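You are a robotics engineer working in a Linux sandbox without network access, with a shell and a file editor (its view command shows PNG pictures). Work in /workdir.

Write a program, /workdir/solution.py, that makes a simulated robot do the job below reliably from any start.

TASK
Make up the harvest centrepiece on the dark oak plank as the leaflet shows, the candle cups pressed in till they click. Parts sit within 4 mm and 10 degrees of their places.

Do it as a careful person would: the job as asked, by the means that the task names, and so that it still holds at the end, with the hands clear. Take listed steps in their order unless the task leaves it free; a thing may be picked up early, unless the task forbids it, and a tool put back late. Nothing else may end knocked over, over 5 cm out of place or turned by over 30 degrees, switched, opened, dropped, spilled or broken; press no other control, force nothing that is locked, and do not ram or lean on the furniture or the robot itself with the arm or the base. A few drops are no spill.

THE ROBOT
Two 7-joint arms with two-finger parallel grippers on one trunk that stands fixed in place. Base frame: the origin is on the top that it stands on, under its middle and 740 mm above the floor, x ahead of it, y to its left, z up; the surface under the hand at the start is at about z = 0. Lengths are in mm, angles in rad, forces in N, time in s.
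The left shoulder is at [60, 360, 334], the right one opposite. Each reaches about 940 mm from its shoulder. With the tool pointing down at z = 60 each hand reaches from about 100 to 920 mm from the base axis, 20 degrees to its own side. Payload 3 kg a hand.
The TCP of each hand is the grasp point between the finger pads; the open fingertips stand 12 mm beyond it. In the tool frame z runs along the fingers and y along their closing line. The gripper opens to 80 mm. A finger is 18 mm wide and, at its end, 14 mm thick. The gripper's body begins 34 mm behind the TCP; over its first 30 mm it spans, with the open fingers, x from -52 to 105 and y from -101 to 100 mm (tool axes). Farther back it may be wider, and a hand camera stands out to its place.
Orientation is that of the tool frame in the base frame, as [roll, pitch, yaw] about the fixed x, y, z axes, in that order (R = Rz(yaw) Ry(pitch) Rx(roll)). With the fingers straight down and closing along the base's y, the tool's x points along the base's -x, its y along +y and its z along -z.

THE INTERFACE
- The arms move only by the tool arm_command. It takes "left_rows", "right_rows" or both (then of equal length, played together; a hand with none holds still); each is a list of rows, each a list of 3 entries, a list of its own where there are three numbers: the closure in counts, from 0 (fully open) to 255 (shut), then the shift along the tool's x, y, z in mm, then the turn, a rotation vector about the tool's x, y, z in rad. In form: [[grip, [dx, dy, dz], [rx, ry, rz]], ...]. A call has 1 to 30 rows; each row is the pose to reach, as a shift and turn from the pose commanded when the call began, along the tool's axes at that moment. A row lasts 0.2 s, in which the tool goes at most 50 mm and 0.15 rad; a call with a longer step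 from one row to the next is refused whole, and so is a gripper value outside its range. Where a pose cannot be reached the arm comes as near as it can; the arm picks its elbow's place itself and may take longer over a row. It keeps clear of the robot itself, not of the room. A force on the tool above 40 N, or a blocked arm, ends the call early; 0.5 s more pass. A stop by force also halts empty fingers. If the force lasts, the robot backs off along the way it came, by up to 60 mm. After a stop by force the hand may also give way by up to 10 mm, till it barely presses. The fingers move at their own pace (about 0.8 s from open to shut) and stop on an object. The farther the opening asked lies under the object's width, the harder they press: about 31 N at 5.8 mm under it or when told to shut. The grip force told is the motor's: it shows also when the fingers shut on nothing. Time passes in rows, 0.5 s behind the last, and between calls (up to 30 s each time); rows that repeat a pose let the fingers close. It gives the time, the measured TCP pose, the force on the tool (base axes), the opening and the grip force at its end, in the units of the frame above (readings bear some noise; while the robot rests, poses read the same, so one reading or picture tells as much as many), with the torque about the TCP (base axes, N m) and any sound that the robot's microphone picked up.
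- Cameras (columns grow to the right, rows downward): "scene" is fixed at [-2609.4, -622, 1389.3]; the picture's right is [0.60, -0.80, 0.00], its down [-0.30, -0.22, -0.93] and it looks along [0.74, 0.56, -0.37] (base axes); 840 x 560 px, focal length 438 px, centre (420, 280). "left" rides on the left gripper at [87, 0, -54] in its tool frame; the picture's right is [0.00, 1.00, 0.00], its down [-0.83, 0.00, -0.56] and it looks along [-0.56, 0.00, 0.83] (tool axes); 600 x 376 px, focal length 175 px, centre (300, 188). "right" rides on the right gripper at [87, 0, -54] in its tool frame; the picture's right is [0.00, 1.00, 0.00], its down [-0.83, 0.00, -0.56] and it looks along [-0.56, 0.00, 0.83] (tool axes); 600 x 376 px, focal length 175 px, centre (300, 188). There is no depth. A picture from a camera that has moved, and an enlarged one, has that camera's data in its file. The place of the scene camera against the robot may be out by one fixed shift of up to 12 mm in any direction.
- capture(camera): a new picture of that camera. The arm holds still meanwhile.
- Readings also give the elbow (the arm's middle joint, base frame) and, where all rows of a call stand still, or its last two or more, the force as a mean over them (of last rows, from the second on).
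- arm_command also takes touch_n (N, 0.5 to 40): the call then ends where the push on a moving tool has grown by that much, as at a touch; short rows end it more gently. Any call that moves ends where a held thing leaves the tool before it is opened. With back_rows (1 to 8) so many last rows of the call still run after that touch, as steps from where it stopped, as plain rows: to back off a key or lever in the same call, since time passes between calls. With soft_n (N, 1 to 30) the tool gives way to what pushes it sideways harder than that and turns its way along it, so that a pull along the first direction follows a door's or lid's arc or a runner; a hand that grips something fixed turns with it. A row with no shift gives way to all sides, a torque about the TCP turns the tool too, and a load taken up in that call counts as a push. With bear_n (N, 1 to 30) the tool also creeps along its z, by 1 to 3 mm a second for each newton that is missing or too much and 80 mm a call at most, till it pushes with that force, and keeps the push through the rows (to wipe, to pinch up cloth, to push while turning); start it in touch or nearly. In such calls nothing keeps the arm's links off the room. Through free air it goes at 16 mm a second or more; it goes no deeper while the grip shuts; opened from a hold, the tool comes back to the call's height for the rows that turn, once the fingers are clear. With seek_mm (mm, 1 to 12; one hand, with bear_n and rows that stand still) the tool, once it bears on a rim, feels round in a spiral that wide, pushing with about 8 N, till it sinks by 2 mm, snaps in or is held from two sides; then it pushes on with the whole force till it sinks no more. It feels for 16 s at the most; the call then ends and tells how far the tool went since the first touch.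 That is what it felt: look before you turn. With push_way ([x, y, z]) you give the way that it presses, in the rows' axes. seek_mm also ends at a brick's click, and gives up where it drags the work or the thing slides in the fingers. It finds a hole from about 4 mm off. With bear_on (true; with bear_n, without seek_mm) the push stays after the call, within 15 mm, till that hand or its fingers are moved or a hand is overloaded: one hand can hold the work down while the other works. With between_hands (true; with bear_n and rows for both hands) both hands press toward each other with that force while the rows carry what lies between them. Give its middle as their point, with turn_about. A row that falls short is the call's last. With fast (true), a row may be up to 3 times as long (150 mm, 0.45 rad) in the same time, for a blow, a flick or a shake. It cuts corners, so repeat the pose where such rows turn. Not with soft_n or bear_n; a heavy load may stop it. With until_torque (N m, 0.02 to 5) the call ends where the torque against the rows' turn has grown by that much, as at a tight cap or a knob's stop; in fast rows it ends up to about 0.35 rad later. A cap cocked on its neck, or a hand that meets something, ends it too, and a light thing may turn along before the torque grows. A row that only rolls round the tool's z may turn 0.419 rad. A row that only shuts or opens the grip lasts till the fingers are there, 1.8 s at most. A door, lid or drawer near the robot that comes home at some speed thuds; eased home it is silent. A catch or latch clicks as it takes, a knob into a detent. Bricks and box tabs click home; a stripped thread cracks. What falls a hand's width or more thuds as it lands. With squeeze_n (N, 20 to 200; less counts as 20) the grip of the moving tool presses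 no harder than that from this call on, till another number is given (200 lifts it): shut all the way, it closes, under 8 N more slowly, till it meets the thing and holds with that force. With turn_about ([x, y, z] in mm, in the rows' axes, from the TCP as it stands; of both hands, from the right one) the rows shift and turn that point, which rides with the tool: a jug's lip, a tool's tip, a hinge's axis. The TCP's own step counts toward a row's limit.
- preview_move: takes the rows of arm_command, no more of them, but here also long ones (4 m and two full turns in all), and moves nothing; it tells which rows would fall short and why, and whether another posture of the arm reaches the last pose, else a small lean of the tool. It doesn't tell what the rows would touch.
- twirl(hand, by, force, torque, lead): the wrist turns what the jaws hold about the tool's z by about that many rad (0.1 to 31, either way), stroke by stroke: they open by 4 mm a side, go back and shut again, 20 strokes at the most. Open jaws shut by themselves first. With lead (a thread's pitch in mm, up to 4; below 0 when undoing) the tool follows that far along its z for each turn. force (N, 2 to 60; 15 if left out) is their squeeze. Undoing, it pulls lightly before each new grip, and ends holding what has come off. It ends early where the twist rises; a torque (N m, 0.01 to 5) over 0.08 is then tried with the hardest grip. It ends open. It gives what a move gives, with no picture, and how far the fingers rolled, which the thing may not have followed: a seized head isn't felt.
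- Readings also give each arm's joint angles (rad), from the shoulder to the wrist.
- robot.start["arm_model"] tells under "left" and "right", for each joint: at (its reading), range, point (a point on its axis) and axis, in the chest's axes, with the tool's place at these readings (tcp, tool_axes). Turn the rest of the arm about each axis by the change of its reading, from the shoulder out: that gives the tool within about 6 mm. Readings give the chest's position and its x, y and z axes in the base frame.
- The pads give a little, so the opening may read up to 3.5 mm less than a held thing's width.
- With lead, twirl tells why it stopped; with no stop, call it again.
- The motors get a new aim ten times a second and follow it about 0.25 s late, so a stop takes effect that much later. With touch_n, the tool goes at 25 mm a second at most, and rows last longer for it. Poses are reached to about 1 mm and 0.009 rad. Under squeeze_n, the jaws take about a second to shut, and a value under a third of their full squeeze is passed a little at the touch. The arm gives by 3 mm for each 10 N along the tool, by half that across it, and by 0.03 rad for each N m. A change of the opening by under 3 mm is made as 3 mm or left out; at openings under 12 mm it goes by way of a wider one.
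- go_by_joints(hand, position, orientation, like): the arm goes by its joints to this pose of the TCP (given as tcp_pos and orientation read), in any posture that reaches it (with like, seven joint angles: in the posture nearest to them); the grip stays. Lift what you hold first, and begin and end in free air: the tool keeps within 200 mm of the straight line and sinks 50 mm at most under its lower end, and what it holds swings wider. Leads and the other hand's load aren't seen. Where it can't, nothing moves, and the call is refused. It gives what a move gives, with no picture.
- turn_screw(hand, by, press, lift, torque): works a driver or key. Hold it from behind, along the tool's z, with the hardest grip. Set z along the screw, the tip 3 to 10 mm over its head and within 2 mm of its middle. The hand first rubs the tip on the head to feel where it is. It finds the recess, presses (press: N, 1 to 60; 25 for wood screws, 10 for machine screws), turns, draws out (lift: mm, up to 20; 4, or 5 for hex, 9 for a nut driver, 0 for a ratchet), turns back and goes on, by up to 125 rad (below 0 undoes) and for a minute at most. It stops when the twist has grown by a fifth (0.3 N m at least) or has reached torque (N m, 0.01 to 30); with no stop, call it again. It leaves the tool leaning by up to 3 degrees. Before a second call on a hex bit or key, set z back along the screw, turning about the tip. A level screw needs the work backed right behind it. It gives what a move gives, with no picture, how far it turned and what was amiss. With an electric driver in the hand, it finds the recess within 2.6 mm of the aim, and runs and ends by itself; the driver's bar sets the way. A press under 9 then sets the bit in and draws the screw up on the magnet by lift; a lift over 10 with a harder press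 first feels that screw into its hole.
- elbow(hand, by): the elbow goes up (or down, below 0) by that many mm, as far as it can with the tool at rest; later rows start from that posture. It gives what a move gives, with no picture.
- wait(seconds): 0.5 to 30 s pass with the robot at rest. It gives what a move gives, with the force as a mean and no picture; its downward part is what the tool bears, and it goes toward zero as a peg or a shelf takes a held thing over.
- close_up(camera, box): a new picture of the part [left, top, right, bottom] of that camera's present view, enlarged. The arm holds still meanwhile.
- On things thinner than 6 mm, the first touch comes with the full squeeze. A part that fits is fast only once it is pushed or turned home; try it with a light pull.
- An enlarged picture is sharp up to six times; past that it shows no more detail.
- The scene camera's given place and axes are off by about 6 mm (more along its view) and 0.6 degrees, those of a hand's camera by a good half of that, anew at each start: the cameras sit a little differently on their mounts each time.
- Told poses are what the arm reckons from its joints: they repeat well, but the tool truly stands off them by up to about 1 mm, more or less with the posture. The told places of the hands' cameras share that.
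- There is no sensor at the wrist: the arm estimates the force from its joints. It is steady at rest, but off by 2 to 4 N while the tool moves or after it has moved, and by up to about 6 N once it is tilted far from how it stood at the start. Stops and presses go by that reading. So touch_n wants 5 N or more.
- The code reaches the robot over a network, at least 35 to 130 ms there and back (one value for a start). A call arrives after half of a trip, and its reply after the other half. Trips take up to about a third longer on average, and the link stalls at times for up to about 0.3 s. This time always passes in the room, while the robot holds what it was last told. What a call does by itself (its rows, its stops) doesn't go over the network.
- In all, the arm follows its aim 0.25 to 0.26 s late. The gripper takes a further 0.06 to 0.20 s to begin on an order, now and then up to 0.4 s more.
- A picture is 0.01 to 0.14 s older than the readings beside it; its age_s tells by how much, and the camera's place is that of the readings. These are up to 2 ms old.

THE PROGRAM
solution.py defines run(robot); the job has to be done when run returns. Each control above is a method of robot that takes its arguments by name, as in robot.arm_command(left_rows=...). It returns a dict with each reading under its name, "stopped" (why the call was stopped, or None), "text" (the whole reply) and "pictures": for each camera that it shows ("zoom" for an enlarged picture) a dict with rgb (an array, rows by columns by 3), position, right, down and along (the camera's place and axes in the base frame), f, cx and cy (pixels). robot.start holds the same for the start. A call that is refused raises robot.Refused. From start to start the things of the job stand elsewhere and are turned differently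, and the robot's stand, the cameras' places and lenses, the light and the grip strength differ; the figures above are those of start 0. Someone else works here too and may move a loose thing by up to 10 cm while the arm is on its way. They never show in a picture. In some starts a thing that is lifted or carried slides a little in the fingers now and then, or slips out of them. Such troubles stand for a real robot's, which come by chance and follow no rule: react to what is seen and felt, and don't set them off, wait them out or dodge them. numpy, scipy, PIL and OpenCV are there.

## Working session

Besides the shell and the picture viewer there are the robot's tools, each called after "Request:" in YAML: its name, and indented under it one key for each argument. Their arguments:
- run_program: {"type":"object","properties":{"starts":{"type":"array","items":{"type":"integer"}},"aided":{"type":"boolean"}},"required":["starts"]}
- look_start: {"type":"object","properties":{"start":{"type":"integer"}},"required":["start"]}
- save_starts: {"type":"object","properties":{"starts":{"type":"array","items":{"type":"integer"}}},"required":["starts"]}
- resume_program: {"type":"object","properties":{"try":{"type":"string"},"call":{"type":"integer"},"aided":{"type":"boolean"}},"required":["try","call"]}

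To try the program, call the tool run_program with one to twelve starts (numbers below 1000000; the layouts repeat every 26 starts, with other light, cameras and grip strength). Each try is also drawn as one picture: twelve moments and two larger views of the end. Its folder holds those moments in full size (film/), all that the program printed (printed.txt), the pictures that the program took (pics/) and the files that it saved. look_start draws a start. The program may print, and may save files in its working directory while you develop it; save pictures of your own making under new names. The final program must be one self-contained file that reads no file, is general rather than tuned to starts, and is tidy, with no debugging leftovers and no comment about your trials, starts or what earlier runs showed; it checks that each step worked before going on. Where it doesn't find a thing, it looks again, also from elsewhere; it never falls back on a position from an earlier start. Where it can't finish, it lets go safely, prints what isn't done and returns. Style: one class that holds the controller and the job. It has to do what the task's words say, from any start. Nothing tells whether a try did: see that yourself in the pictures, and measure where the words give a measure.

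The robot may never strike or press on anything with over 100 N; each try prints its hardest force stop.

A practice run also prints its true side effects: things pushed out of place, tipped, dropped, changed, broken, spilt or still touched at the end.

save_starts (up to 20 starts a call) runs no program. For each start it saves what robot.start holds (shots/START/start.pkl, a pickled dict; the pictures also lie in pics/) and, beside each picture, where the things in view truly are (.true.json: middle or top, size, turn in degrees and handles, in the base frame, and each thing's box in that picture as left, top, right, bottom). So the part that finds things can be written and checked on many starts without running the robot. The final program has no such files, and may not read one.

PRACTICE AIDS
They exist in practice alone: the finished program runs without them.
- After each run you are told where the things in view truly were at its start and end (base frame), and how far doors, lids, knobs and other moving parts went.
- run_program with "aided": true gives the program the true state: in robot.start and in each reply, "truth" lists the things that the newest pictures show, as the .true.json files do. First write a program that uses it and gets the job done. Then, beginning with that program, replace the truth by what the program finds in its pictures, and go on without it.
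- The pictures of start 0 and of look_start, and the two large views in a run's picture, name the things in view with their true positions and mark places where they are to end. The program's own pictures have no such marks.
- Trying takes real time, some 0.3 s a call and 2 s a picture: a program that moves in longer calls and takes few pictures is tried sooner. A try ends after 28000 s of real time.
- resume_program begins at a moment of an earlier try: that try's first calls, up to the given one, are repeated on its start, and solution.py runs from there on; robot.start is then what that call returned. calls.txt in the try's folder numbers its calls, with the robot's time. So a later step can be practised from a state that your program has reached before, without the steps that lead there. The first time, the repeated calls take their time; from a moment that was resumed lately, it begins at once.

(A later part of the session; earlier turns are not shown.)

Request:
run_program:
  starts: [36,37,27,28,30,31,32,34,35,40,41,42]

```text
start 36: the program ran to its end; ended at 1867 s after 1008 calls; force stops 0; side effects: none; picture: runs/026_start36/film.png
truly, at the start (base frame, mm): oak plank middle [248.0, -129.0, 23.0], turned 19.0 degrees; tall candle middle [252.0, 195.0, 83.0], turned -108.0 degrees; short candle middle [206.0, 52.0, 63.0], turned -108.0 degrees; white gourd middle [281.0, -628.0, 23.0], turned 55.0 degrees; orange gourd middle [224.0, -365.0, 28.0], turned -83.0 degrees; green gourd middle [640.0, -520.0, 28.0], turned -134.0 degrees; striped gourd middle [434.0, -330.0, 31.0], turned 117.0 degrees; heather posy middle [391.0, -633.0, 14.0], turned 148.0 degrees; heather posy middle [576.0, -406.0, 14.0], turned -57.0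 degrees; candle cup middle [320.0, 392.0, 21.0], turned -177.0 degrees; candle cup middle [359.0, 50.0, 21.0], turned 105.0 degrees; centrepiece leaflet middle [585.0, 14.0, 133.0], turned -78.0 degrees; gourd block middle [325.0, -435.0, 17.0], turned -90.0 degrees
truly, at the end (base frame, mm): oak plank middle [240.0, -96.0, 23.0], turned 13.0 degrees; short candle middle [360.0, -40.0, 107.0], turned 36.0 degrees; tall candle middle [234.0, -70.0, 126.0], turned 49.0 degrees; short candle middle [107.0, -98.0, 107.0], turned -44.0 degrees; white gourd middle [125.0, -154.0, 53.0], turned -144.0 degrees; orange gourd middle [206.0, -134.0, 51.0], turned -153.0 degrees; green gourd middle [287.0, -116.0, 58.0], turned -70.0 degrees; striped gourd middle [368.0, -97.0, 54.0], turned 33.0 degrees; heather posy middle [302.0, -57.0, 81.0], turned -62.0 degrees; heather posy middle [167.0, -89.0, 81.0], turned -62.0 degrees; candle cup middle [360.0, -40.0, 51.0], turned -150.0 degrees; candle cup middle [234.0, -69.0, 50.0], turned 143.0 degrees; candle cup middle [107.0, -98.0, 51.0], turned 167.0 degrees

start 37: the program ran to its end; ended at 2117 s after 947 calls; force stops 0; side effects: none; picture: runs/026_start37/film.png
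truly, at the start (base frame, mm): oak plank middle [266.0, 161.0, 23.0], turned -83.0 degrees; short candle middle [403.0, 523.0, 63.0], turned -94.0 degrees; tall candle middle [408.0, 598.0, 83.0], turned -94.0 degrees; short candle middle [398.0, 449.0, 63.0], turned -94.0 degrees; orange gourd middle [426.0, 27.0, 28.0], turned 87.0 degrees; green gourd middle [496.0, -361.0, 28.0], turned -174.0 degrees; striped gourd middle [445.0, -66.0, 31.0], turned 40.0 degrees; heather posy middle [480.0, -216.0, 14.0], turned -24.0 degrees; heather posy middle [107.0, -199.0, 14.0], turned 82.0 degrees; candle cup middle [408.0, 243.0, 21.0], turned 13.0 degrees; candle cup middle [454.0, 356.0, 21.0], turned -92.0 degrees; centrepiece leaflet middle [621.0, 148.0, 133.0], turned -90.0 degrees; gourd block middle [315.0, -178.0, 17.0], turned -88.0 degrees; candle block middle [368.0, 526.0, 17.0], turned -94.0 degrees
truly, at the end (base frame, mm): oak plank middle [276.0, 162.0, 23.0], turned -85.0 degrees; short candle middle [314.0, 34.0, 106.0], turned 147.0 degrees; tall candle middle [303.0, 164.0, 127.0], turned 125.0 degrees; short candle middle [292.0, 294.0, 107.0], turned -11.0 degrees; white gourd middle [618.0, -288.0, 18.0], turned 168.0 degrees; orange gourd middle [426.0, 27.0, 28.0], turned 87.0 degrees; green gourd middle [496.0, -361.0, 28.0], turned -174.0 degrees; striped gourd middle [445.0, -66.0, 31.0], turned 40.0 degrees; heather posy middle [294.0, 224.0, 81.0], turned -70.0 degrees; heather posy middle [305.0, 95.0, 81.0], turned -130.0 degrees; candle cup middle [315.0, 35.0, 50.0], turned -94.0 degrees; candle cup middle [293.0, 294.0, 51.0], turned 49.0 degrees; candle cup middle [304.0, 164.0, 51.0], turned -97.0 degrees
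Not done: the white gourd in hole 6, the orange gourd in hole 7, the green gourd in hole 8, the striped gourd in hole 9.

start 27: the program ran to its end; ended at 1414 s after 650 calls; force stops 0; side effects: none; picture: runs/026_start27/film.png
truly, at the start (base frame, mm): oak plank middle [292.0, -54.0, 23.0], turned -147.0 degrees; short candle middle [360.0, 230.0, 63.0], turned -90.0 degrees; tall candle middle [360.0, 305.0, 83.0], turned -90.0 degrees; short candle middle [360.0, 155.0, 63.0], turned -90.0 degrees; white gourd middle [438.0, -447.0, 30.0], turned -67.0 degrees; orange gourd middle [213.0, -279.0, 28.0], turned 93.0 degrees; green gourd middle [302.0, -571.0, 29.0], turned -169.0 degrees; striped gourd middle [429.0, -250.0, 31.0], turned -22.0 degrees; heather posy middle [552.0, -407.0, 14.0], turned -52.0 degrees; candle cup middle [397.0, 380.0, 21.0], turned 10.0 degrees; candle cup middle [210.0, 160.0, 21.0], turned 72.0 degrees; candle cup middle [197.0, 237.0, 21.0], turned 18.0 degrees; centrepiece leaflet middle [630.0, -54.0, 133.0], turned -90.0 degrees; gourd block middle [325.0, -435.0, 17.0], turned -90.0 degrees
truly, at the end (base frame, mm): oak plank middle [292.0, -54.0, 23.0], turned -147.0 degrees; short candle middle [360.0, 230.0, 63.0], turned -90.0 degrees; tall candle middle [360.0, 305.0, 83.0], turned -90.0 degrees; short candle middle [360.0, 155.0, 63.0], turned -90.0 degrees; white gourd middle [438.0, -447.0, 30.0], turned -67.0 degrees; orange gourd middle [213.0, -279.0, 28.0], turned 93.0 degrees; green gourd middle [302.0, -571.0, 29.0], turned -168.0 degrees; striped gourd middle [429.0, -250.0, 31.0], turned -22.0 degrees; heather posy middle [186.0, -433.0, 14.0], turned 132.0 degrees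; heather posy middle [359.0, -38.0, 81.0], turned 138.0 degrees; candle cup middle [199.0, -149.0, 51.0], turned 51.0 degrees; candle cup middle [416.0, -7.0, 51.0], turned 120.0 degrees; candle cup middle [307.0, -78.0, 51.0], turned 98.0 degrees
Looking again: the fingers cannot get at the heather posy.
Looking again: the fingers cannot get at the heather posy.
Looking again: the fingers cannot get at the heather posy.
Looking again: the fingers cannot get at the heather posy.
Looking again: the fingers cannot get at the heather posy.
Looking again: the fingers cannot get at the heather posy.
Looking again: the fingers cannot get at the heather posy.
Looking again: the fingers cannot get at the heather posy.
Looking again: the fingers cannot get at the heather posy.
Not done: the heather posy in hole 4, the tall candle in hole 3, the short candle in hole 1, the short candle in hole 5, the white gourd in hole 6, the orange gourd in hole 7, the green gourd in hole 8, the striped gourd in hole 9.

start 28: the program ran to its end; ended at 1972 s after 1013 calls; force stops 0; side effects: none; picture: runs/026_start28/film.png
truly, at the start (base frame, mm): oak plank middle [296.0, 225.0, 23.0], turned -90.0 degrees; short candle middle [385.0, 578.0, 63.0], turned -78.0 degrees; tall candle middle [370.0, 652.0, 83.0], turned -78.0 degrees; short candle middle [400.0, 505.0, 63.0], turned -78.0 degrees; white gourd middle [200.0, -251.0, 30.0], turned 84.0 degrees; orange gourd middle [186.0, 215.0, 28.0], turned -61.0 degrees; green gourd middle [182.0, -67.0, 29.0], turned 6.0 degrees; striped gourd middle [327.0, -300.0, 31.0], turned -155.0 degrees; heather posy middle [104.0, -63.0, 14.0], turned 2.0 degrees; heather posy middle [438.0, 23.0, 14.0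], turned 54.0 degrees; candle cup middle [243.0, 679.0, 21.0], turned -38.0 degrees; candle cup middle [471.0, 468.0, 21.0], turned -127.0 degrees; centrepiece leaflet middle [631.0, 153.0, 133.0], turned -89.0 degrees; candle block middle [351.0, 571.0, 17.0], turned -78.0 degrees; gourd block middle [325.0, -135.0, 17.0], turned -90.0 degrees
truly, at the end (base frame, mm): oak plank middle [296.0, 225.0, 23.0], turned -90.0 degrees; short candle middle [325.0, 94.0, 107.0], turned -156.0 degrees; tall candle middle [324.0, 224.0, 126.0], turned -105.0 degrees; short candle middle [323.0, 355.0, 106.0], turned -21.0 degrees; white gourd middle [265.0, 349.0, 53.0], turned 150.0 degrees; orange gourd middle [266.0, 266.0, 51.0], turned 150.0 degrees; green gourd middle [267.0, 182.0, 58.0], turned -2.0 degrees; striped gourd middle [268.0, 99.0, 54.0], turned 137.0 degrees; heather posy middle [320.0, 155.0, 81.0], turned 15.0 degrees; heather posy middle [322.0, 285.0, 81.0], turned -45.0 degrees; candle cup middle [325.0, 95.0, 51.0], turned 133.0 degrees; candle cup middle [324.0, 225.0, 50.0], turned 144.0 degrees; candle cup middle [323.0, 355.0, 50.0], turned -113.0 degrees; corner post middle [430.0, -704.0, 42.0], turned 0.0 degrees; price slate middle [305.0, -625.0, 39.0], turned -90.0 degrees

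start 30: the program ran to its end; ended at 1689 s after 889 calls; force stops 0; side effects: none; picture: runs/026_start30/film.png
truly, at the start (base frame, mm): oak plank middle [309.0, 193.0, 23.0], turned -134.0 degrees; short candle middle [329.0, 493.0, 63.0], turned -92.0 degrees; tall candle middle [332.0, 568.0, 83.0], turned -92.0 degrees; short candle middle [327.0, 418.0, 63.0], turned -92.0 degrees; white gourd middle [462.0, -198.0, 30.0], turned -33.0 degrees; orange gourd middle [376.0, -42.0, 17.0], turned 177.0 degrees; striped gourd middle [442.0, -318.0, 31.0], turned 35.0 degrees; candle cup middle [456.0, 450.0, 21.0], turned -43.0 degrees; candle cup middle [321.0, 649.0, 21.0], turned -144.0 degrees; candle cup middle [451.0, 558.0, 21.0], turned -38.0 degrees; centrepiece leaflet middle [632.0, 197.0, 133.0], turned -91.0 degrees; candle block middle [294.0, 494.0, 17.0], turned -92.0 degrees; gourd block middle [325.0, -185.0, 17.0], turned -90.0 degrees
truly, at the end (base frame, mm): oak plank middle [309.0, 193.0, 23.0], turned -134.0 degrees; short candle middle [238.0, 80.0, 107.0], turned 169.0 degrees; tall candle middle [329.0, 174.0, 127.0], turned -139.0 degrees; short candle middle [420.0, 266.0, 107.0], turned -21.0 degrees; white gourd middle [374.0, 304.0, 53.0], turned 39.0 degrees; orange gourd middle [317.0, 244.0, 51.0], turned 84.0 degrees; green gourd middle [258.0, 184.0, 58.0], turned 52.0 degrees; striped gourd middle [200.0, 125.0, 54.0], turned -78.0 degrees; heather posy middle [373.0, 216.0, 81.0], turned -135.0 degrees; heather posy middle [279.0, 129.0, 81.0], turned -119.0 degrees; candle cup middle [420.0, 266.0, 51.0], turned -8.0 degrees; candle cup middle [238.0, 80.0, 51.0], turned 88.0 degrees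; candle cup middle [329.0, 173.0, 51.0], turned 52.0 degrees

start 31: the program ran to its end; ended at 2183 s after 1132 calls; force stops 0; side effects: none; picture: runs/026_start31/film.png
truly, at the start (base frame, mm): oak plank middle [291.0, 160.0, 23.0], turned -148.0 degrees; short candle middle [242.0, 536.0, 63.0], turned -72.0 degrees; tall candle middle [219.0, 607.0, 83.0], turned -72.0 degrees; short candle middle [266.0, 464.0, 63.0], turned -72.0 degrees; white gourd middle [521.0, -275.0, 30.0], turned 129.0 degrees; orange gourd middle [461.0, -79.0, 28.0], turned -104.0 degrees; green gourd middle [158.0, 12.0, 29.0], turned -40.0 degrees; heather posy middle [271.0, -355.0, 14.0], turned -106.0 degrees; heather posy middle [544.0, -184.0, 14.0], turned 49.0 degrees; candle cup middle [430.0, 401.0, 21.0], turned 49.0 degrees; candle cup middle [188.0, 651.0, 17.0], turned 25.0 degrees; candle cup middle [105.0, 627.0, 21.0], turned 54.0 degrees; centrepiece leaflet middle [611.0, 293.0, 133.0], turned -94.0 degrees; candle block middle [209.0, 525.0, 17.0], turned -72.0 degrees
truly, at the end (base frame, mm): oak plank middle [291.0, 160.0, 23.0], turned -148.0 degrees; short candle middle [195.0, 68.0, 106.0], turned 128.0 degrees; tall candle middle [306.0, 136.0, 127.0], turned -136.0 degrees; short candle middle [416.0, 204.0, 107.0], turned -37.0 degrees; white gourd middle [381.0, 252.0, 53.0], turned 105.0 degrees; orange gourd middle [311.0, 207.0, 51.0], turned 151.0 degrees; green gourd middle [240.0, 163.0, 58.0], turned -29.0 degrees; striped gourd middle [169.0, 119.0, 54.0], turned 175.0 degrees; heather posy middle [254.0, 105.0, 81.0], turned 137.0 degrees; heather posy middle [355.0, 172.0, 81.0], turned -133.0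 degrees; candle cup middle [416.0, 205.0, 51.0], turned -1.0 degrees; candle cup middle [306.0, 136.0, 51.0], turned 53.0 degrees; candle cup middle [195.0, 67.0, 50.0], turned -94.0 degrees; corner post middle [430.0, -704.0, 42.0], turned 0.0 degrees; price slate middle [305.0, -625.0, 39.0], turned -90.0 degrees
Looking again: the heather posy is not in the fingers.
Looking again: the white gourd is not where it was.

start 32: the program ran to its end; ended at 1752 s after 941 calls; force stops 0; side effects: none; picture: runs/026_start32/film.png
truly, at the start (base frame, mm): oak plank middle [306.0, 195.0, 23.0], turned -90.0 degrees; short candle middle [342.0, 543.0, 63.0], turned -89.0 degrees; tall candle middle [341.0, 618.0, 83.0], turned -89.0 degrees; short candle middle [344.0, 468.0, 63.0], turned -89.0 degrees; white gourd middle [232.0, -237.0, 18.0], turned -96.0 degrees; orange gourd middle [492.0, -108.0, 23.0], turned 72.0 degrees; green gourd middle [455.0, -65.0, 29.0], turned 117.0 degrees; heather posy middle [457.0, 142.0, 14.0], turned -90.0 degrees; heather posy middle [187.0, -209.0, 14.0], turned -59.0 degrees; candle cup middle [192.0, 555.0, 21.0], turned 28.0 degrees; candle cup middle [190.0, 264.0, 21.0], turned 130.0 degrees; candle cup middle [452.0, 453.0, 21.0], turned 108.0 degrees; candle block middle [308.0, 543.0, 17.0], turned -89.0 degrees; centrepiece leaflet middle [641.0, 253.0, 133.0], turned -93.0 degrees; gourd block middle [323.0, -107.0, 17.0], turned -94.0 degrees
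truly, at the end (base frame, mm): oak plank middle [307.0, 195.0, 23.0], turned -90.0 degrees; short candle middle [335.0, 66.0, 106.0], turned -166.0 degrees; tall candle middle [335.0, 196.0, 127.0], turned -171.0 degrees; short candle middle [336.0, 327.0, 106.0], turned -33.0 degrees; white gourd middle [277.0, 320.0, 53.0], turned -56.0 degrees; orange gourd middle [277.0, 238.0, 51.0], turned -35.0 degrees; green gourd middle [277.0, 154.0, 58.0], turned 14.0 degrees; striped gourd middle [276.0, 71.0, 54.0], turned -124.0 degrees; heather posy middle [337.0, 257.0, 81.0], turned -91.0 degrees; heather posy middle [330.0, 134.0, 81.0], turned -138.0 degrees; candle cup middle [334.0, 65.0, 50.0], turned -38.0 degrees; candle cup middle [335.0, 195.0, 51.0], turned 64.0 degrees; corner post middle [430.0, -704.0, 42.0], turned 0.0 degrees; price slate middle [305.0, -625.0, 39.0], turned -90.0 degrees

start 34: the program ran to its end; ended at 1734 s after 855 calls; force stops 0; side effects: none; picture: runs/026_start34/film.png
truly, at the start (base frame, mm): oak plank middle [386.0, -29.0, 23.0], turned -94.0 degrees; short candle middle [452.0, 371.0, 63.0], turned -65.0 degrees; tall candle middle [420.0, 439.0, 83.0], turned -65.0 degrees; short candle middle [484.0, 303.0, 63.0], turned -65.0 degrees; white gourd middle [216.0, -456.0, 30.0], turned 54.0 degrees; orange gourd middle [234.0, -349.0, 18.0], turned 107.0 degrees; green gourd middle [200.0, -210.0, 29.0], turned -94.0 degrees; heather posy middle [465.0, -287.0, 14.0], turned -8.0 degrees; heather posy middle [434.0, -534.0, 14.0], turned -121.0 degrees; candle cup middle [402.0, 490.0, 21.0], turned 128.0 degrees; candle cup middle [217.0, 316.0, 21.0], turned 152.0 degrees; gourd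 block middle [325.0, -335.0, 17.0], turned -90.0 degrees; centrepiece leaflet middle [623.0, -112.0, 133.0], turned -85.0 degrees; candle block middle [420.0, 356.0, 17.0], turned -65.0 degrees
truly, at the end (base frame, mm): oak plank middle [386.0, -29.0, 23.0], turned -94.0 degrees; short candle middle [405.0, -161.0, 107.0], turned 64.0 degrees; tall candle middle [414.0, -30.0, 127.0], turned 39.0 degrees; short candle middle [424.0, 99.0, 107.0], turned -38.0 degrees; white gourd middle [366.0, 99.0, 53.0], turned -176.0 degrees; orange gourd middle [359.0, 15.0, 51.0], turned -47.0 degrees; green gourd middle [353.0, -68.0, 58.0], turned -26.0 degrees; striped gourd middle [347.0, -152.0, 54.0], turned 147.0 degrees; heather posy middle [419.0, 34.0, 81.0], turned -161.0 degrees; heather posy middle [410.0, -92.0, 81.0], turned -134.0 degrees; candle cup middle [424.0, 98.0, 51.0], turned 114.0 degrees; candle cup middle [404.0, -161.0, 51.0], turned 127.0 degrees; candle cup middle [414.0, -31.0, 51.0], turned 53.0 degrees

start 35: the program ran to its end; ended at 1970 s after 996 calls; force stops 0; side effects: none; picture: runs/026_start35/film.png
truly, at the start (base frame, mm): oak plank middle [329.0, 157.0, 23.0], turned -91.0 degrees; short candle middle [326.0, 467.0, 63.0], turned -87.0 degrees; tall candle middle [322.0, 542.0, 83.0], turned -87.0 degrees; short candle middle [329.0, 392.0, 63.0], turned -87.0 degrees; orange gourd middle [244.0, -115.0, 18.0], turned 69.0 degrees; green gourd middle [508.0, -87.0, 27.0], turned 4.0 degrees; striped gourd middle [457.0, -6.0, 31.0], turned 119.0 degrees; heather posy middle [130.0, 14.0, 14.0], turned 148.0 degrees; heather posy middle [195.0, -213.0, 14.0], turned 156.0 degrees;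 candle cup middle [357.0, 621.0, 21.0], turned -147.0 degrees; candle cup middle [443.0, 511.0, 21.0], turned -23.0 degrees; candle cup middle [291.0, 647.0, 21.0], turned -3.0 degrees; centrepiece leaflet middle [640.0, 111.0, 133.0], turned -86.0 degrees; candle block middle [291.0, 465.0, 17.0], turned -87.0 degrees
truly, at the end (base frame, mm): oak plank middle [329.0, 157.0, 23.0], turned -91.0 degrees; short candle middle [355.0, 26.0, 107.0], turned 172.0 degrees; tall candle middle [357.0, 157.0, 127.0], turned -149.0 degrees; short candle middle [359.0, 287.0, 107.0], turned -20.0 degrees; white gourd middle [301.0, 283.0, 53.0], turned -7.0 degrees; orange gourd middle [299.0, 200.0, 51.0], turned -25.0 degrees; green gourd middle [298.0, 116.0, 58.0], turned -146.0 degrees; striped gourd middle [296.0, 33.0, 54.0], turned 29.0 degrees; heather posy middle [355.0, 217.0, 81.0], turned 9.0 degrees; heather posy middle [356.0, 92.0, 81.0], turned -121.0 degrees; candle cup middle [357.0, 156.0, 51.0], turned 102.0 degrees; candle cup middle [359.0, 286.0, 51.0], turned -101.0 degrees; candle cup middle [354.0, 26.0, 51.0], turned 14.0 degrees
Looking again: the fingers didn't get round the candle cup.

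start 40: the program ran to its end; ended at 1737 s after 951 calls; force stops 0; side effects: none; picture: runs/026_start40/film.png
truly, at the start (base frame, mm): oak plank middle [345.0, 101.0, 23.0], turned -80.0 degrees; short candle middle [366.0, 477.0, 63.0], turned -94.0 degrees; tall candle middle [371.0, 551.0, 83.0], turned -94.0 degrees; short candle middle [361.0, 402.0, 63.0], turned -94.0 degrees; white gourd middle [236.0, -372.0, 30.0], turned 129.0 degrees; orange gourd middle [458.0, -174.0, 28.0], turned -68.0 degrees; green gourd middle [284.0, -29.0, 28.0], turned -177.0 degrees; striped gourd middle [472.0, -239.0, 26.0], turned 23.0 degrees; heather posy middle [568.0, -276.0, 14.0], turned 41.0 degrees; heather posy middle [143.0, -101.0, 14.0], turned -41.0 degrees; candle cup middle [420.0, 332.0, 21.0], turned -11.0 degrees; centrepiece leaflet middle [586.0, 217.0, 133.0], turned -93.0 degrees; candle block middle [331.0, 479.0, 17.0], turned -94.0 degrees
truly, at the end (base frame, mm): oak plank middle [345.0, 101.0, 23.0], turned -80.0 degrees; short candle middle [397.0, -21.0, 106.0], turned 157.0 degrees; tall candle middle [373.0, 106.0, 127.0], turned -178.0 degrees; short candle middle [351.0, 235.0, 107.0], turned -23.0 degrees; white gourd middle [294.0, 219.0, 53.0], turned -137.0 degrees; orange gourd middle [309.0, 138.0, 51.0], turned -174.0 degrees; green gourd middle [323.0, 55.0, 58.0], turned -128.0 degrees; striped gourd middle [338.0, -27.0, 54.0], turned -136.0 degrees; heather posy middle [384.0, 42.0, 81.0], turned 94.0 degrees; heather posy middle [365.0, 175.0, 81.0], turned 114.0 degrees; candle cup middle [396.0, -22.0, 50.0], turned 171.0 degrees; candle cup middle [373.0, 106.0, 51.0], turned -146.0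 degrees; candle cup middle [350.0, 234.0, 51.0], turned -31.0 degrees

start 41: the program ran to its end; ended at 2622 s after 1447 calls; force stops 0; side effects: none; picture: runs/026_start41/film.png
truly, at the start (base frame, mm): oak plank middle [314.0, 170.0, 23.0], turned -89.0 degrees; short candle middle [263.0, 567.0, 63.0], turned -108.0 degrees; tall candle middle [286.0, 639.0, 83.0], turned -108.0 degrees; short candle middle [240.0, 496.0, 63.0], turned -108.0 degrees; white gourd middle [269.0, -298.0, 30.0], turned -170.0 degrees; orange gourd middle [210.0, -205.0, 28.0], turned 164.0 degrees; green gourd middle [461.0, 188.0, 23.0], turned 14.0 degrees; striped gourd middle [452.0, -126.0, 31.0], turned -27.0 degrees; heather posy middle [472.0, -23.0, 14.0], turned -167.0 degrees; heather posy middle [533.0, -257.0, 14.0], turned 107.0 degrees; candle cup middle [291.0, 461.0, 21.0], turned -138.0 degrees; candle cup middle [451.0, 555.0, 21.0], turned -165.0 degrees; candle cup middle [192.0, 142.0, 21.0], turned 77.0 degrees; centrepiece leaflet middle [598.0, 275.0, 133.0], turned -94.0 degrees; gourd block middle [325.0, -135.0, 17.0], turned -90.0 degrees; candle block middle [230.0, 578.0, 17.0], turned -108.0 degrees
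truly, at the end (base frame, mm): oak plank middle [313.0, 170.0, 23.0], turned -89.0 degrees; short candle middle [343.0, 40.0, 107.0], turned 135.0 degrees; tall candle middle [341.0, 171.0, 127.0], turned 153.0 degrees; short candle middle [340.0, 301.0, 107.0], turned -137.0 degrees; white gourd middle [282.0, 295.0, 53.0], turned 46.0 degrees; orange gourd middle [283.0, 211.0, 51.0], turned -44.0 degrees; green gourd middle [284.0, 128.0, 58.0], turned -171.0 degrees; striped gourd middle [285.0, 46.0, 54.0], turned -149.0 degrees; heather posy middle [337.0, 232.0, 81.0], turned -59.0 degrees; heather posy middle [343.0, 106.0, 81.0], turned -75.0 degrees; candle cup middle [340.0, 301.0, 51.0], turned -118.0 degrees; candle cup middle [343.0, 41.0, 51.0], turned -160.0 degrees; candle cup middle [341.0, 171.0, 51.0], turned 8.0 degrees; corner post middle [430.0, -704.0, 42.0], turned 0.0 degrees; price slate middle [305.0, -625.0, 39.0], turned -90.0 degrees
Looking again: the white gourd is not in the fingers.
Looking again: the green gourd is not where it was.

start 42: the program ran to its end; ended at 1464 s after 708 calls; force stops 0; side effects: none; picture: runs/026_start42/film.png
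truly, at the start (base frame, mm): oak plank middle [239.0, 98.0, 23.0], turned 78.0 degrees; short candle middle [308.0, 444.0, 63.0], turned -100.0 degrees; tall candle middle [321.0, 518.0, 83.0], turned -100.0 degrees; short candle middle [296.0, 370.0, 63.0], turned -100.0 degrees; white gourd middle [405.0, -339.0, 42.0], turned -87.0 degrees; orange gourd middle [452.0, -147.0, 28.0], turned -75.0 degrees; green gourd middle [106.0, -172.0, 27.0], turned 75.0 degrees; striped gourd middle [457.0, -62.0, 31.0], turned 47.0 degrees; heather posy middle [393.0, 59.0, 14.0], turned 30.0 degrees; heather posy middle [189.0, -277.0, 14.0], turned -152.0 degrees; candle cup middle [270.0, 586.0, 21.0], turned -176.0 degrees; candle cup middle [465.0, 375.0, 21.0], turned -86.0 degrees; candle cup middle [398.0, 186.0, 21.0], turned 86.0 degrees; centrepiece leaflet middle [610.0, 162.0, 133.0], turned -89.0 degrees; candle block middle [274.0, 450.0, 17.0], turned -100.0 degrees
truly, at the end (base frame, mm): oak plank middle [239.0, 98.0, 23.0], turned 78.0 degrees; short candle middle [308.0, 444.0, 63.0], turned -100.0 degrees; tall candle middle [321.0, 518.0, 83.0], turned -100.0 degrees; short candle middle [296.0, 370.0, 63.0], turned -100.0 degrees; white gourd middle [405.0, -339.0, 42.0], turned -87.0 degrees; orange gourd middle [452.0, -147.0, 28.0], turned -75.0 degrees; green gourd middle [106.0, -172.0, 27.0], turned 75.0 degrees; striped gourd middle [457.0, -62.0, 31.0], turned 47.0 degrees; heather posy middle [193.0, 39.0, 81.0], turned -97.0 degrees; heather posy middle [190.0, -320.0, 14.0], turned -151.0 degrees; candle cup middle [240.0, 231.0, 51.0], turned 57.0 degrees; candle cup middle [211.0, 104.0, 51.0], turned -169.0 degrees; candle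 cup middle [184.0, -23.0, 51.0], turned 45.0 degrees
Looking again: the fingers cannot get at the heather posy.
Looking again: the fingers cannot get at the heather posy.
Looking again: the fingers cannot get at the heather posy.
Looking again: the fingers cannot get at the heather posy.
Looking again: the fingers cannot get at the heather posy.
Looking again: the fingers cannot get at the heather posy.
Looking again: the fingers cannot get at the heather posy.
Looking again: the fingers cannot get at the heather posy.
Looking again: the fingers cannot get at the heather posy.
Looking again: the fingers cannot get at the heather posy.
Not done: the heather posy in hole 4, the tall candle in hole 3, the short candle in hole 1, the short candle in hole 5, the white gourd in hole 6, the orange gourd in hole 7, the green gourd in hole 8, the striped gourd in hole 9.
```

```bash
cd /workdir && cat dev/lg.sh; for s in 27 42 37; do echo "--- $s"; grep -nE "=====|shove|SETBACK|direct|stopover|laid|NO ROUTE|extent" runs/026_start$s/log.txt | cut -c1-220 | tail -60; done
```

```text
# compact log: lg.sh RUN_START
python3 - "$@" <<'PY'
import sys,re
f='/workdir/runs/%s/log.txt'%sys.argv[1].replace('_','_start'); out=[]; lo=int(sys.argv[2]) if len(sys.argv)>2 else 0; hi=int(sys.argv[3]) if len(sys.argv)>3 else 1e9
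skip=('socket','spot','anchor [','aligned','calib') if len(sys.argv)<5 else ()
for l in open(f):
    if not re.match(r'\[ *\d+\]',l): continue
    t=int(l[1:l.index(']')]); s=re.sub(r' +',' ',l[l.index(']')+1:].strip()).replace('[ ','[').replace(' ]',']')
    if not lo<=t<=hi or s.startswith(skip): continue
    s=re.sub(r'stopped in row (\d+) \(\w+ hand\): the force on the tool changed.*got','TOUCH',s)
    if s.startswith('push'):
        m=re.match(r'push (\S+) \[(\S+) (\S+) (\S+)\]',s); x='%.1f/%.0f'%(float(m[1]),float(m[4]))+('(%.0f)'%((float(m[2])**2+float(m[3])**2)**.5) if abs(float(m[2]))+abs(float(m[3]))>4 else '')+('!' if 'True' in s else '')
        if out[-1].startswith(' push'): out[-1]+=' '+x
        else: out.append(' push '+x)
    elif out and out[-1].startswith(' push') and s.startswith('shift') and ('TOUCH None' in s or 'None snap' in s): out[-1]+=' T'*('TOUCH' in s)
    else: out.append(('%d '%t if s[:4] in('====','SETB','stoc') else '')+(s.split('[')[0] if s.startswith('over') else s[:170]))
print('\n'.join(out))
PY
--- 27
1:[   1] ===== candle cup 0 t 2.3 cpu 0.5
3:[  22] extent (np.float64(-725.0), np.float64(530.0), np.float64(775.0))
19:[ 294] direct 0 R2/l1,0/a0/s0/h0.0/o18/w28
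23:[ 334] NO ROUTE left 35 [-0.12  0.47  0.12  2.26  1.3   1.05  0.49] [ 1.06  0.06  0.18  2.93 -2.35  0.94 -0.13] other [ 0.62  0.28  0.15  2.39 -0.1   0.47 -2.56]
24:[ 341] NO ROUTE left 50 [-0.12  0.47  0.12  2.26  1.3   1.05  0.49] [ 1.06  0.06  0.18  2.93 -2.35  0.94 -0.13] other [ 0.62  0.28  0.15  2.39 -0.1   0.47 -2.56]
27:[ 382] NO ROUTE left 35 [ 1.02  0.06  0.21  2.93 -2.35  0.94 -0.13] [ 0.75 -0.7  -0.95  2.   -0.6   1.7  -0.6 ] other [ 0.62  0.28  0.15  2.39 -0.1   0.47 -2.56]
28:[ 389] NO ROUTE left 50 [ 1.02  0.06  0.21  2.93 -2.35  0.94 -0.13] [ 0.75 -0.7  -0.95  2.   -0.6   1.7  -0.6 ] other [ 0.62  0.28  0.15  2.39 -0.1   0.47 -2.56]
29:[ 398] NO ROUTE left 20 [ 1.02  0.06  0.21  2.93 -2.35  0.94 -0.13] [ 0.75 -0.7  -0.95  2.   -0.6   1.7  -0.6 ] other [ 0.62  0.28  0.15  2.39 -0.1   0.47 -2.56]
45:[ 455] ===== candle cup 2 t 241.9 cpu 80.08
46:[ 462] NO ROUTE left 35 [ 1.02  0.06  0.21  2.93 -2.35  0.94 -0.13] [ 0.75 -0.7  -0.95  2.   -0.6   1.7  -0.6 ] other [ 0.59  0.15  0.18  2.38 -0.02  0.63 -2.63]
47:[ 468] NO ROUTE left 50 [ 1.02  0.06  0.21  2.93 -2.35  0.94 -0.13] [ 0.75 -0.7  -0.95  2.   -0.6   1.7  -0.6 ] other [ 0.59  0.15  0.18  2.38 -0.02  0.63 -2.63]
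48:[ 474] NO ROUTE left 20 [ 1.02  0.06  0.21  2.93 -2.35  0.94 -0.13] [ 0.75 -0.7  -0.95  2.   -0.6   1.7  -0.6 ] other [ 0.59  0.15  0.18  2.38 -0.02  0.63 -2.63]
50:[ 515] direct 0 R2/l8,8/a-8/s0/h0.0/o18/w28
70:[ 615] ===== candle cup 4 t 383.7 cpu 107.03
72:[ 642] direct 0 L2/l17,16/a-16/s0/h0.0/o18/w28
92:[ 733] ===== heather posy 1 t 491.1 cpu 115.54
94:[ 755] direct 0 R3/l26,56/a56/s0/h0.1/o18/w15
106:[ 829] ===== heather posy 3 t 599.6 cpu 121.12
108:[ 909] shove right [ 218.46 -401.71   19.59] [ -0. -92.   0.]
110:[ 930] shoved [ -0.16 -34.89   1.21] [ 1.7 -2.4  0.1]
111:[ 933] ===== heather posy 3 t 657.7 cpu 144.93
113:[ 955] extent (np.float64(-730.0), np.float64(530.0), np.float64(780.0))
124:[1057] shove right [ 202.68 -518.9    20.19] [ 0.08 92.    0.  ]
126:[1080] shoved [ 0.32 69.2  -0.69] [ 3.  -2.  -1.8]
128:[1082] ===== heather posy 3 t 767.6 cpu 189.19
130:[1108] extent (np.float64(-730.0), np.float64(530.0), np.float64(780.0))
141:[1220] SETBACK the fingers cannot get at the heather posy
142:[1220] ===== heather posy 3 t 837.2 cpu 229.02
144:[1250] extent (np.float64(-730.0), np.float64(530.0), np.float64(780.0))
155:[1389] SETBACK the fingers cannot get at the heather posy
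156:[1389] ===== heather posy 3 t 918.4 cpu 271.45
158:[1422] extent (np.float64(-730.0), np.float64(530.0), np.float64(780.0))
169:[1523] SETBACK the fingers cannot get at the heather posy
170:[1523] ===== heather posy 3 t 1001.6 cpu 310.44
172:[1548] extent (np.float64(-730.0), np.float64(530.0), np.float64(780.0))
183:[1640] SETBACK the fingers cannot get at the heather posy
184:[1640] ===== heather posy 3 t 1075.9 cpu 344.38
186:[1662] extent (np.float64(-730.0), np.float64(530.0), np.float64(780.0))
197:[1728] SETBACK the fingers cannot get at the heather posy
198:[1728] ===== heather posy 3 t 1141.4 cpu 374.52
200:[1751] extent (np.float64(-730.0), np.float64(530.0), np.float64(780.0))
211:[1815] SETBACK the fingers cannot get at the heather posy
212:[1815] ===== heather posy 3 t 1207.6 cpu 401.97
214:[1839] extent (np.float64(-730.0), np.float64(530.0), np.float64(780.0))
225:[1911] SETBACK the fingers cannot get at the heather posy
226:[1911] ===== heather posy 3 t 1278.9 cpu 433.75
228:[1935] extent (np.float64(-730.0), np.float64(530.0), np.float64(780.0))
239:[1999] SETBACK the fingers cannot get at the heather posy
240:[1999] ===== heather posy 3 t 1348.1 cpu 463.91
242:[2021] extent (np.float64(-730.0), np.float64(530.0), np.float64(780.0))
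253:[2075] SETBACK the fingers cannot get at the heather posy
--- 42
1:[   1] ===== candle cup 0 t 2.0 cpu 0.56
3:[  23] extent (np.float64(-530.0), np.float64(730.0), np.float64(775.0))
19:[ 302] direct 0 L2/l1,0/a0/s0/h0.0/o18/w28
40:[ 385] ===== candle cup 2 t 208.9 cpu 46.67
42:[ 408] direct 0 L3/l7,8/a8/s0/h0.0/o18/w28
65:[ 564] ===== candle cup 4 t 332.1 cpu 57.06
67:[ 593] direct 0 L5/l23,24/a24/s0/h0.0/o18/w28
78:[ 677] laid [480.1  483.05   6.65] 48.22 [ 0.6 -0.2 -0.3]
79:[ 681] ===== candle cup 4 t 428.6 cpu 69.45
81:[ 703] direct 0 L3/l32,32/a32/s0/h0.0/o18/w28
102:[ 795] ===== heather posy 1 t 521.5 cpu 77.6
104:[ 820] direct 0 NONE
105:[ 826] stopover 0 L8/l17,19/a-64/s0/h0.1/o18/w15
108:[ 852] laid [358.97 112.77   6.78] 83.19 [-0.8 -0.2  2.8]
109:[ 856] ===== heather posy 1 t 580.2 cpu 83.35
111:[ 886] direct 0 L3/l34,48/a48/s0/h0.6/o18/w15
121:[ 974] ===== heather posy 3 t 697.2 cpu 90.78
123:[1015] shove left [ 175.06 -198.47   19.67] [ 23.81 -88.87   0.  ]
124:[1033] shoved [ 23.64 -89.13   0.53] [ 0.9 -0.4  0.1]
125:[1036] ===== heather posy 3 t 758.5 cpu 105.3
127:[1056] extent (np.float64(-530.0), np.float64(725.0), np.float64(775.0))
138:[1157] SETBACK the fingers cannot get at the heather posy
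139:[1157] ===== heather posy 3 t 816.6 cpu 144.14
141:[1185] extent (np.float64(-530.0), np.float64(725.0), np.float64(775.0))
152:[1290] SETBACK the fingers cannot get at the heather posy
153:[1290] ===== heather posy 3 t 893.0 cpu 184.32
155:[1320] extent (np.float64(-530.0), np.float64(725.0), np.float64(775.0))
166:[1422] SETBACK the fingers cannot get at the heather posy
167:[1422] ===== heather posy 3 t 971.2 cpu 223.11
169:[1450] extent (np.float64(-530.0), np.float64(725.0), np.float64(775.0))
180:[1545] SETBACK the fingers cannot get at the heather posy
181:[1545] ===== heather posy 3 t 1046.8 cpu 259.14
183:[1568] extent (np.float64(-530.0), np.float64(725.0), np.float64(775.0))
194:[1655] SETBACK the fingers cannot get at the heather posy
195:[1655] ===== heather posy 3 t 1117.9 cpu 292.82
197:[1678] extent (np.float64(-530.0), np.float64(725.0), np.float64(775.0))
208:[1752] SETBACK the fingers cannot get at the heather posy
209:[1752] ===== heather posy 3 t 1185.7 cpu 322.55
211:[1773] extent (np.float64(-530.0), np.float64(725.0), np.float64(775.0))
222:[1829] SETBACK the fingers cannot get at the heather posy
223:[1829] ===== heather posy 3 t 1252.2 cpu 351.92
225:[1852] extent (np.float64(-530.0), np.float64(725.0), np.float64(780.0))
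236:[1919] SETBACK the fingers cannot get at the heather posy
237:[1919] ===== heather posy 3 t 1318.2 cpu 382.5
239:[1944] extent (np.float64(-530.0), np.float64(725.0), np.float64(775.0))
250:[2013] SETBACK the fingers cannot get at the heather posy
251:[2013] ===== heather posy 3 t 1389.2 cpu 414.61
253:[2038] extent (np.float64(-530.0), np.float64(725.0), np.float64(775.0))
264:[2099] SETBACK the fingers cannot get at the heather posy
--- 37
206:[1700] extent (np.float64(-480.0), np.float64(775.0), np.float64(775.0))
213:[1744] direct 0 NONE
214:[1745] stopover 0 NONE
215:[1747] direct 1 NONE
216:[1754] stopover 1 NONE
217:[1770] shove left [ 203.12 -259.35   20.18] [-65.05  65.05   0.  ]
218:[1786] shoved [-64.02  65.85  -0.08] [1.6 1.5 0.1]
219:[1788] ===== white gourd 5 t 1350.8 cpu 293.45
221:[1804] extent (np.float64(-480.0), np.float64(775.0), np.float64(780.0))
228:[1842] direct 1 NONE
229:[1847] stopover 1 L28/l55,38/a-96/s-20/h1.0/o18/w46
233:[1884] laid [554.61 517.88   2.55] 56.93 [0.5 0.5 3.3]
234:[1886] ===== white gourd 5 t 1462.2 cpu 313.9
236:[1906] direct 0 NONE
237:[1920] stopover 0 L24/l14,19/a-40/s0/h0.0/o18/w46
238:[1922] direct 1 NONE
239:[1950] stopover 1 L24/l10,15/a-40/s-20/h0.8/o18/w46
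243:[1987] laid [392.68 309.93   2.89] 57.11 [ 0.5 -0.2  0.7]
244:[1990] ===== white gourd 5 t 1546.2 cpu 344.8
246:[2008] direct 0 NONE
247:[2015] stopover 0 L24/l15,17/a-40/s0/h0.0/o18/w46
248:[2016] direct 1 NONE
249:[2040] stopover 1 L25/l11,13/a-40/s-20/h0.8/o18/w46
252:[2078] laid [407.29 219.98   1.67] 57.07 [ 1.5  0.3 -0.8]
253:[2081] ===== white gourd 5 t 1628.7 cpu 371.61
255:[2098] direct 0 NONE
256:[2104] stopover 0 L24/l15,19/a-40/s0/h0.0/o18/w46
257:[2105] direct 1 NONE
258:[2127] stopover 1 L25/l19,20/a-32/s-20/h0.8/o18/w46
261:[2162] laid [400.58 149.04   3.11] 57.35 [-0.1  1.3  3.6]
262:[2165] ===== white gourd 5 t 1708.0 cpu 400.42
264:[2182] direct 0 NONE
265:[2187] stopover 0 L24/l17,17/a-40/s0/h0.0/o18/w46
266:[2188] direct 1 NONE
267:[2204] stopover 1 L25/l19,13/a-40/s-20/h1.0/o18/w46
270:[2243] laid [550.2  599.6    3.33] 57.19 [1.1 1.3 2.8]
271:[2246] ===== white gourd 5 t 1787.6 cpu 425.15
273:[2259] direct 0 NONE
274:[2265] stopover 0 L24/l1,1/a-56/s0/h0.1/o18/w46
275:[2267] direct 1 NONE
276:[2287] stopover 1 L25/l3,1/a-56/s-20/h0.8/o18/w46
279:[2324] laid [467.34 414.94   2.2 ] 57.32 [2.3 1.7 0.2]
280:[2326] ===== white gourd 5 t 1868.2 cpu 454.01
282:[2344] direct 0 NONE
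283:[2349] stopover 0 L24/l1,1/a-56/s0/h0.1/o18/w46
284:[2350] direct 1 NONE
285:[2363] stopover 1 L25/l3,1/a-56/s20/h1.0/o18/w46
288:[2401] laid [ 524.63 -157.29    2.04] 57.2 [1.5 0.1 0.5]
289:[2404] ===== white gourd 5 t 1951.6 cpu 475.62
291:[2420] direct 0 NONE
292:[2425] stopover 0 R24/l1,1/a56/s0/h0.0/o18/w46
293:[2426] direct 1 NONE
294:[2444] stopover 1 R25/l3,1/a56/s-20/h0.8/o18/w46
297:[2482] laid [ 634.26 -165.68    2.83] 57.38 [1.  0.7 1.7]
298:[2485] ===== white gourd 5 t 2036.4 cpu 502.97
300:[2499] direct 0 NONE
301:[2504] stopover 0 R24/l0,1/a56/s0/h0.0/o18/w46
302:[2505] direct 1 NONE
303:[2524] stopover 1 R25/l5,6/a48/s20/h1.0/o18/w46
306:[2560] laid [ 634.37 -270.26    1.75] 57.03 [1.1 2.1 1.2]
```

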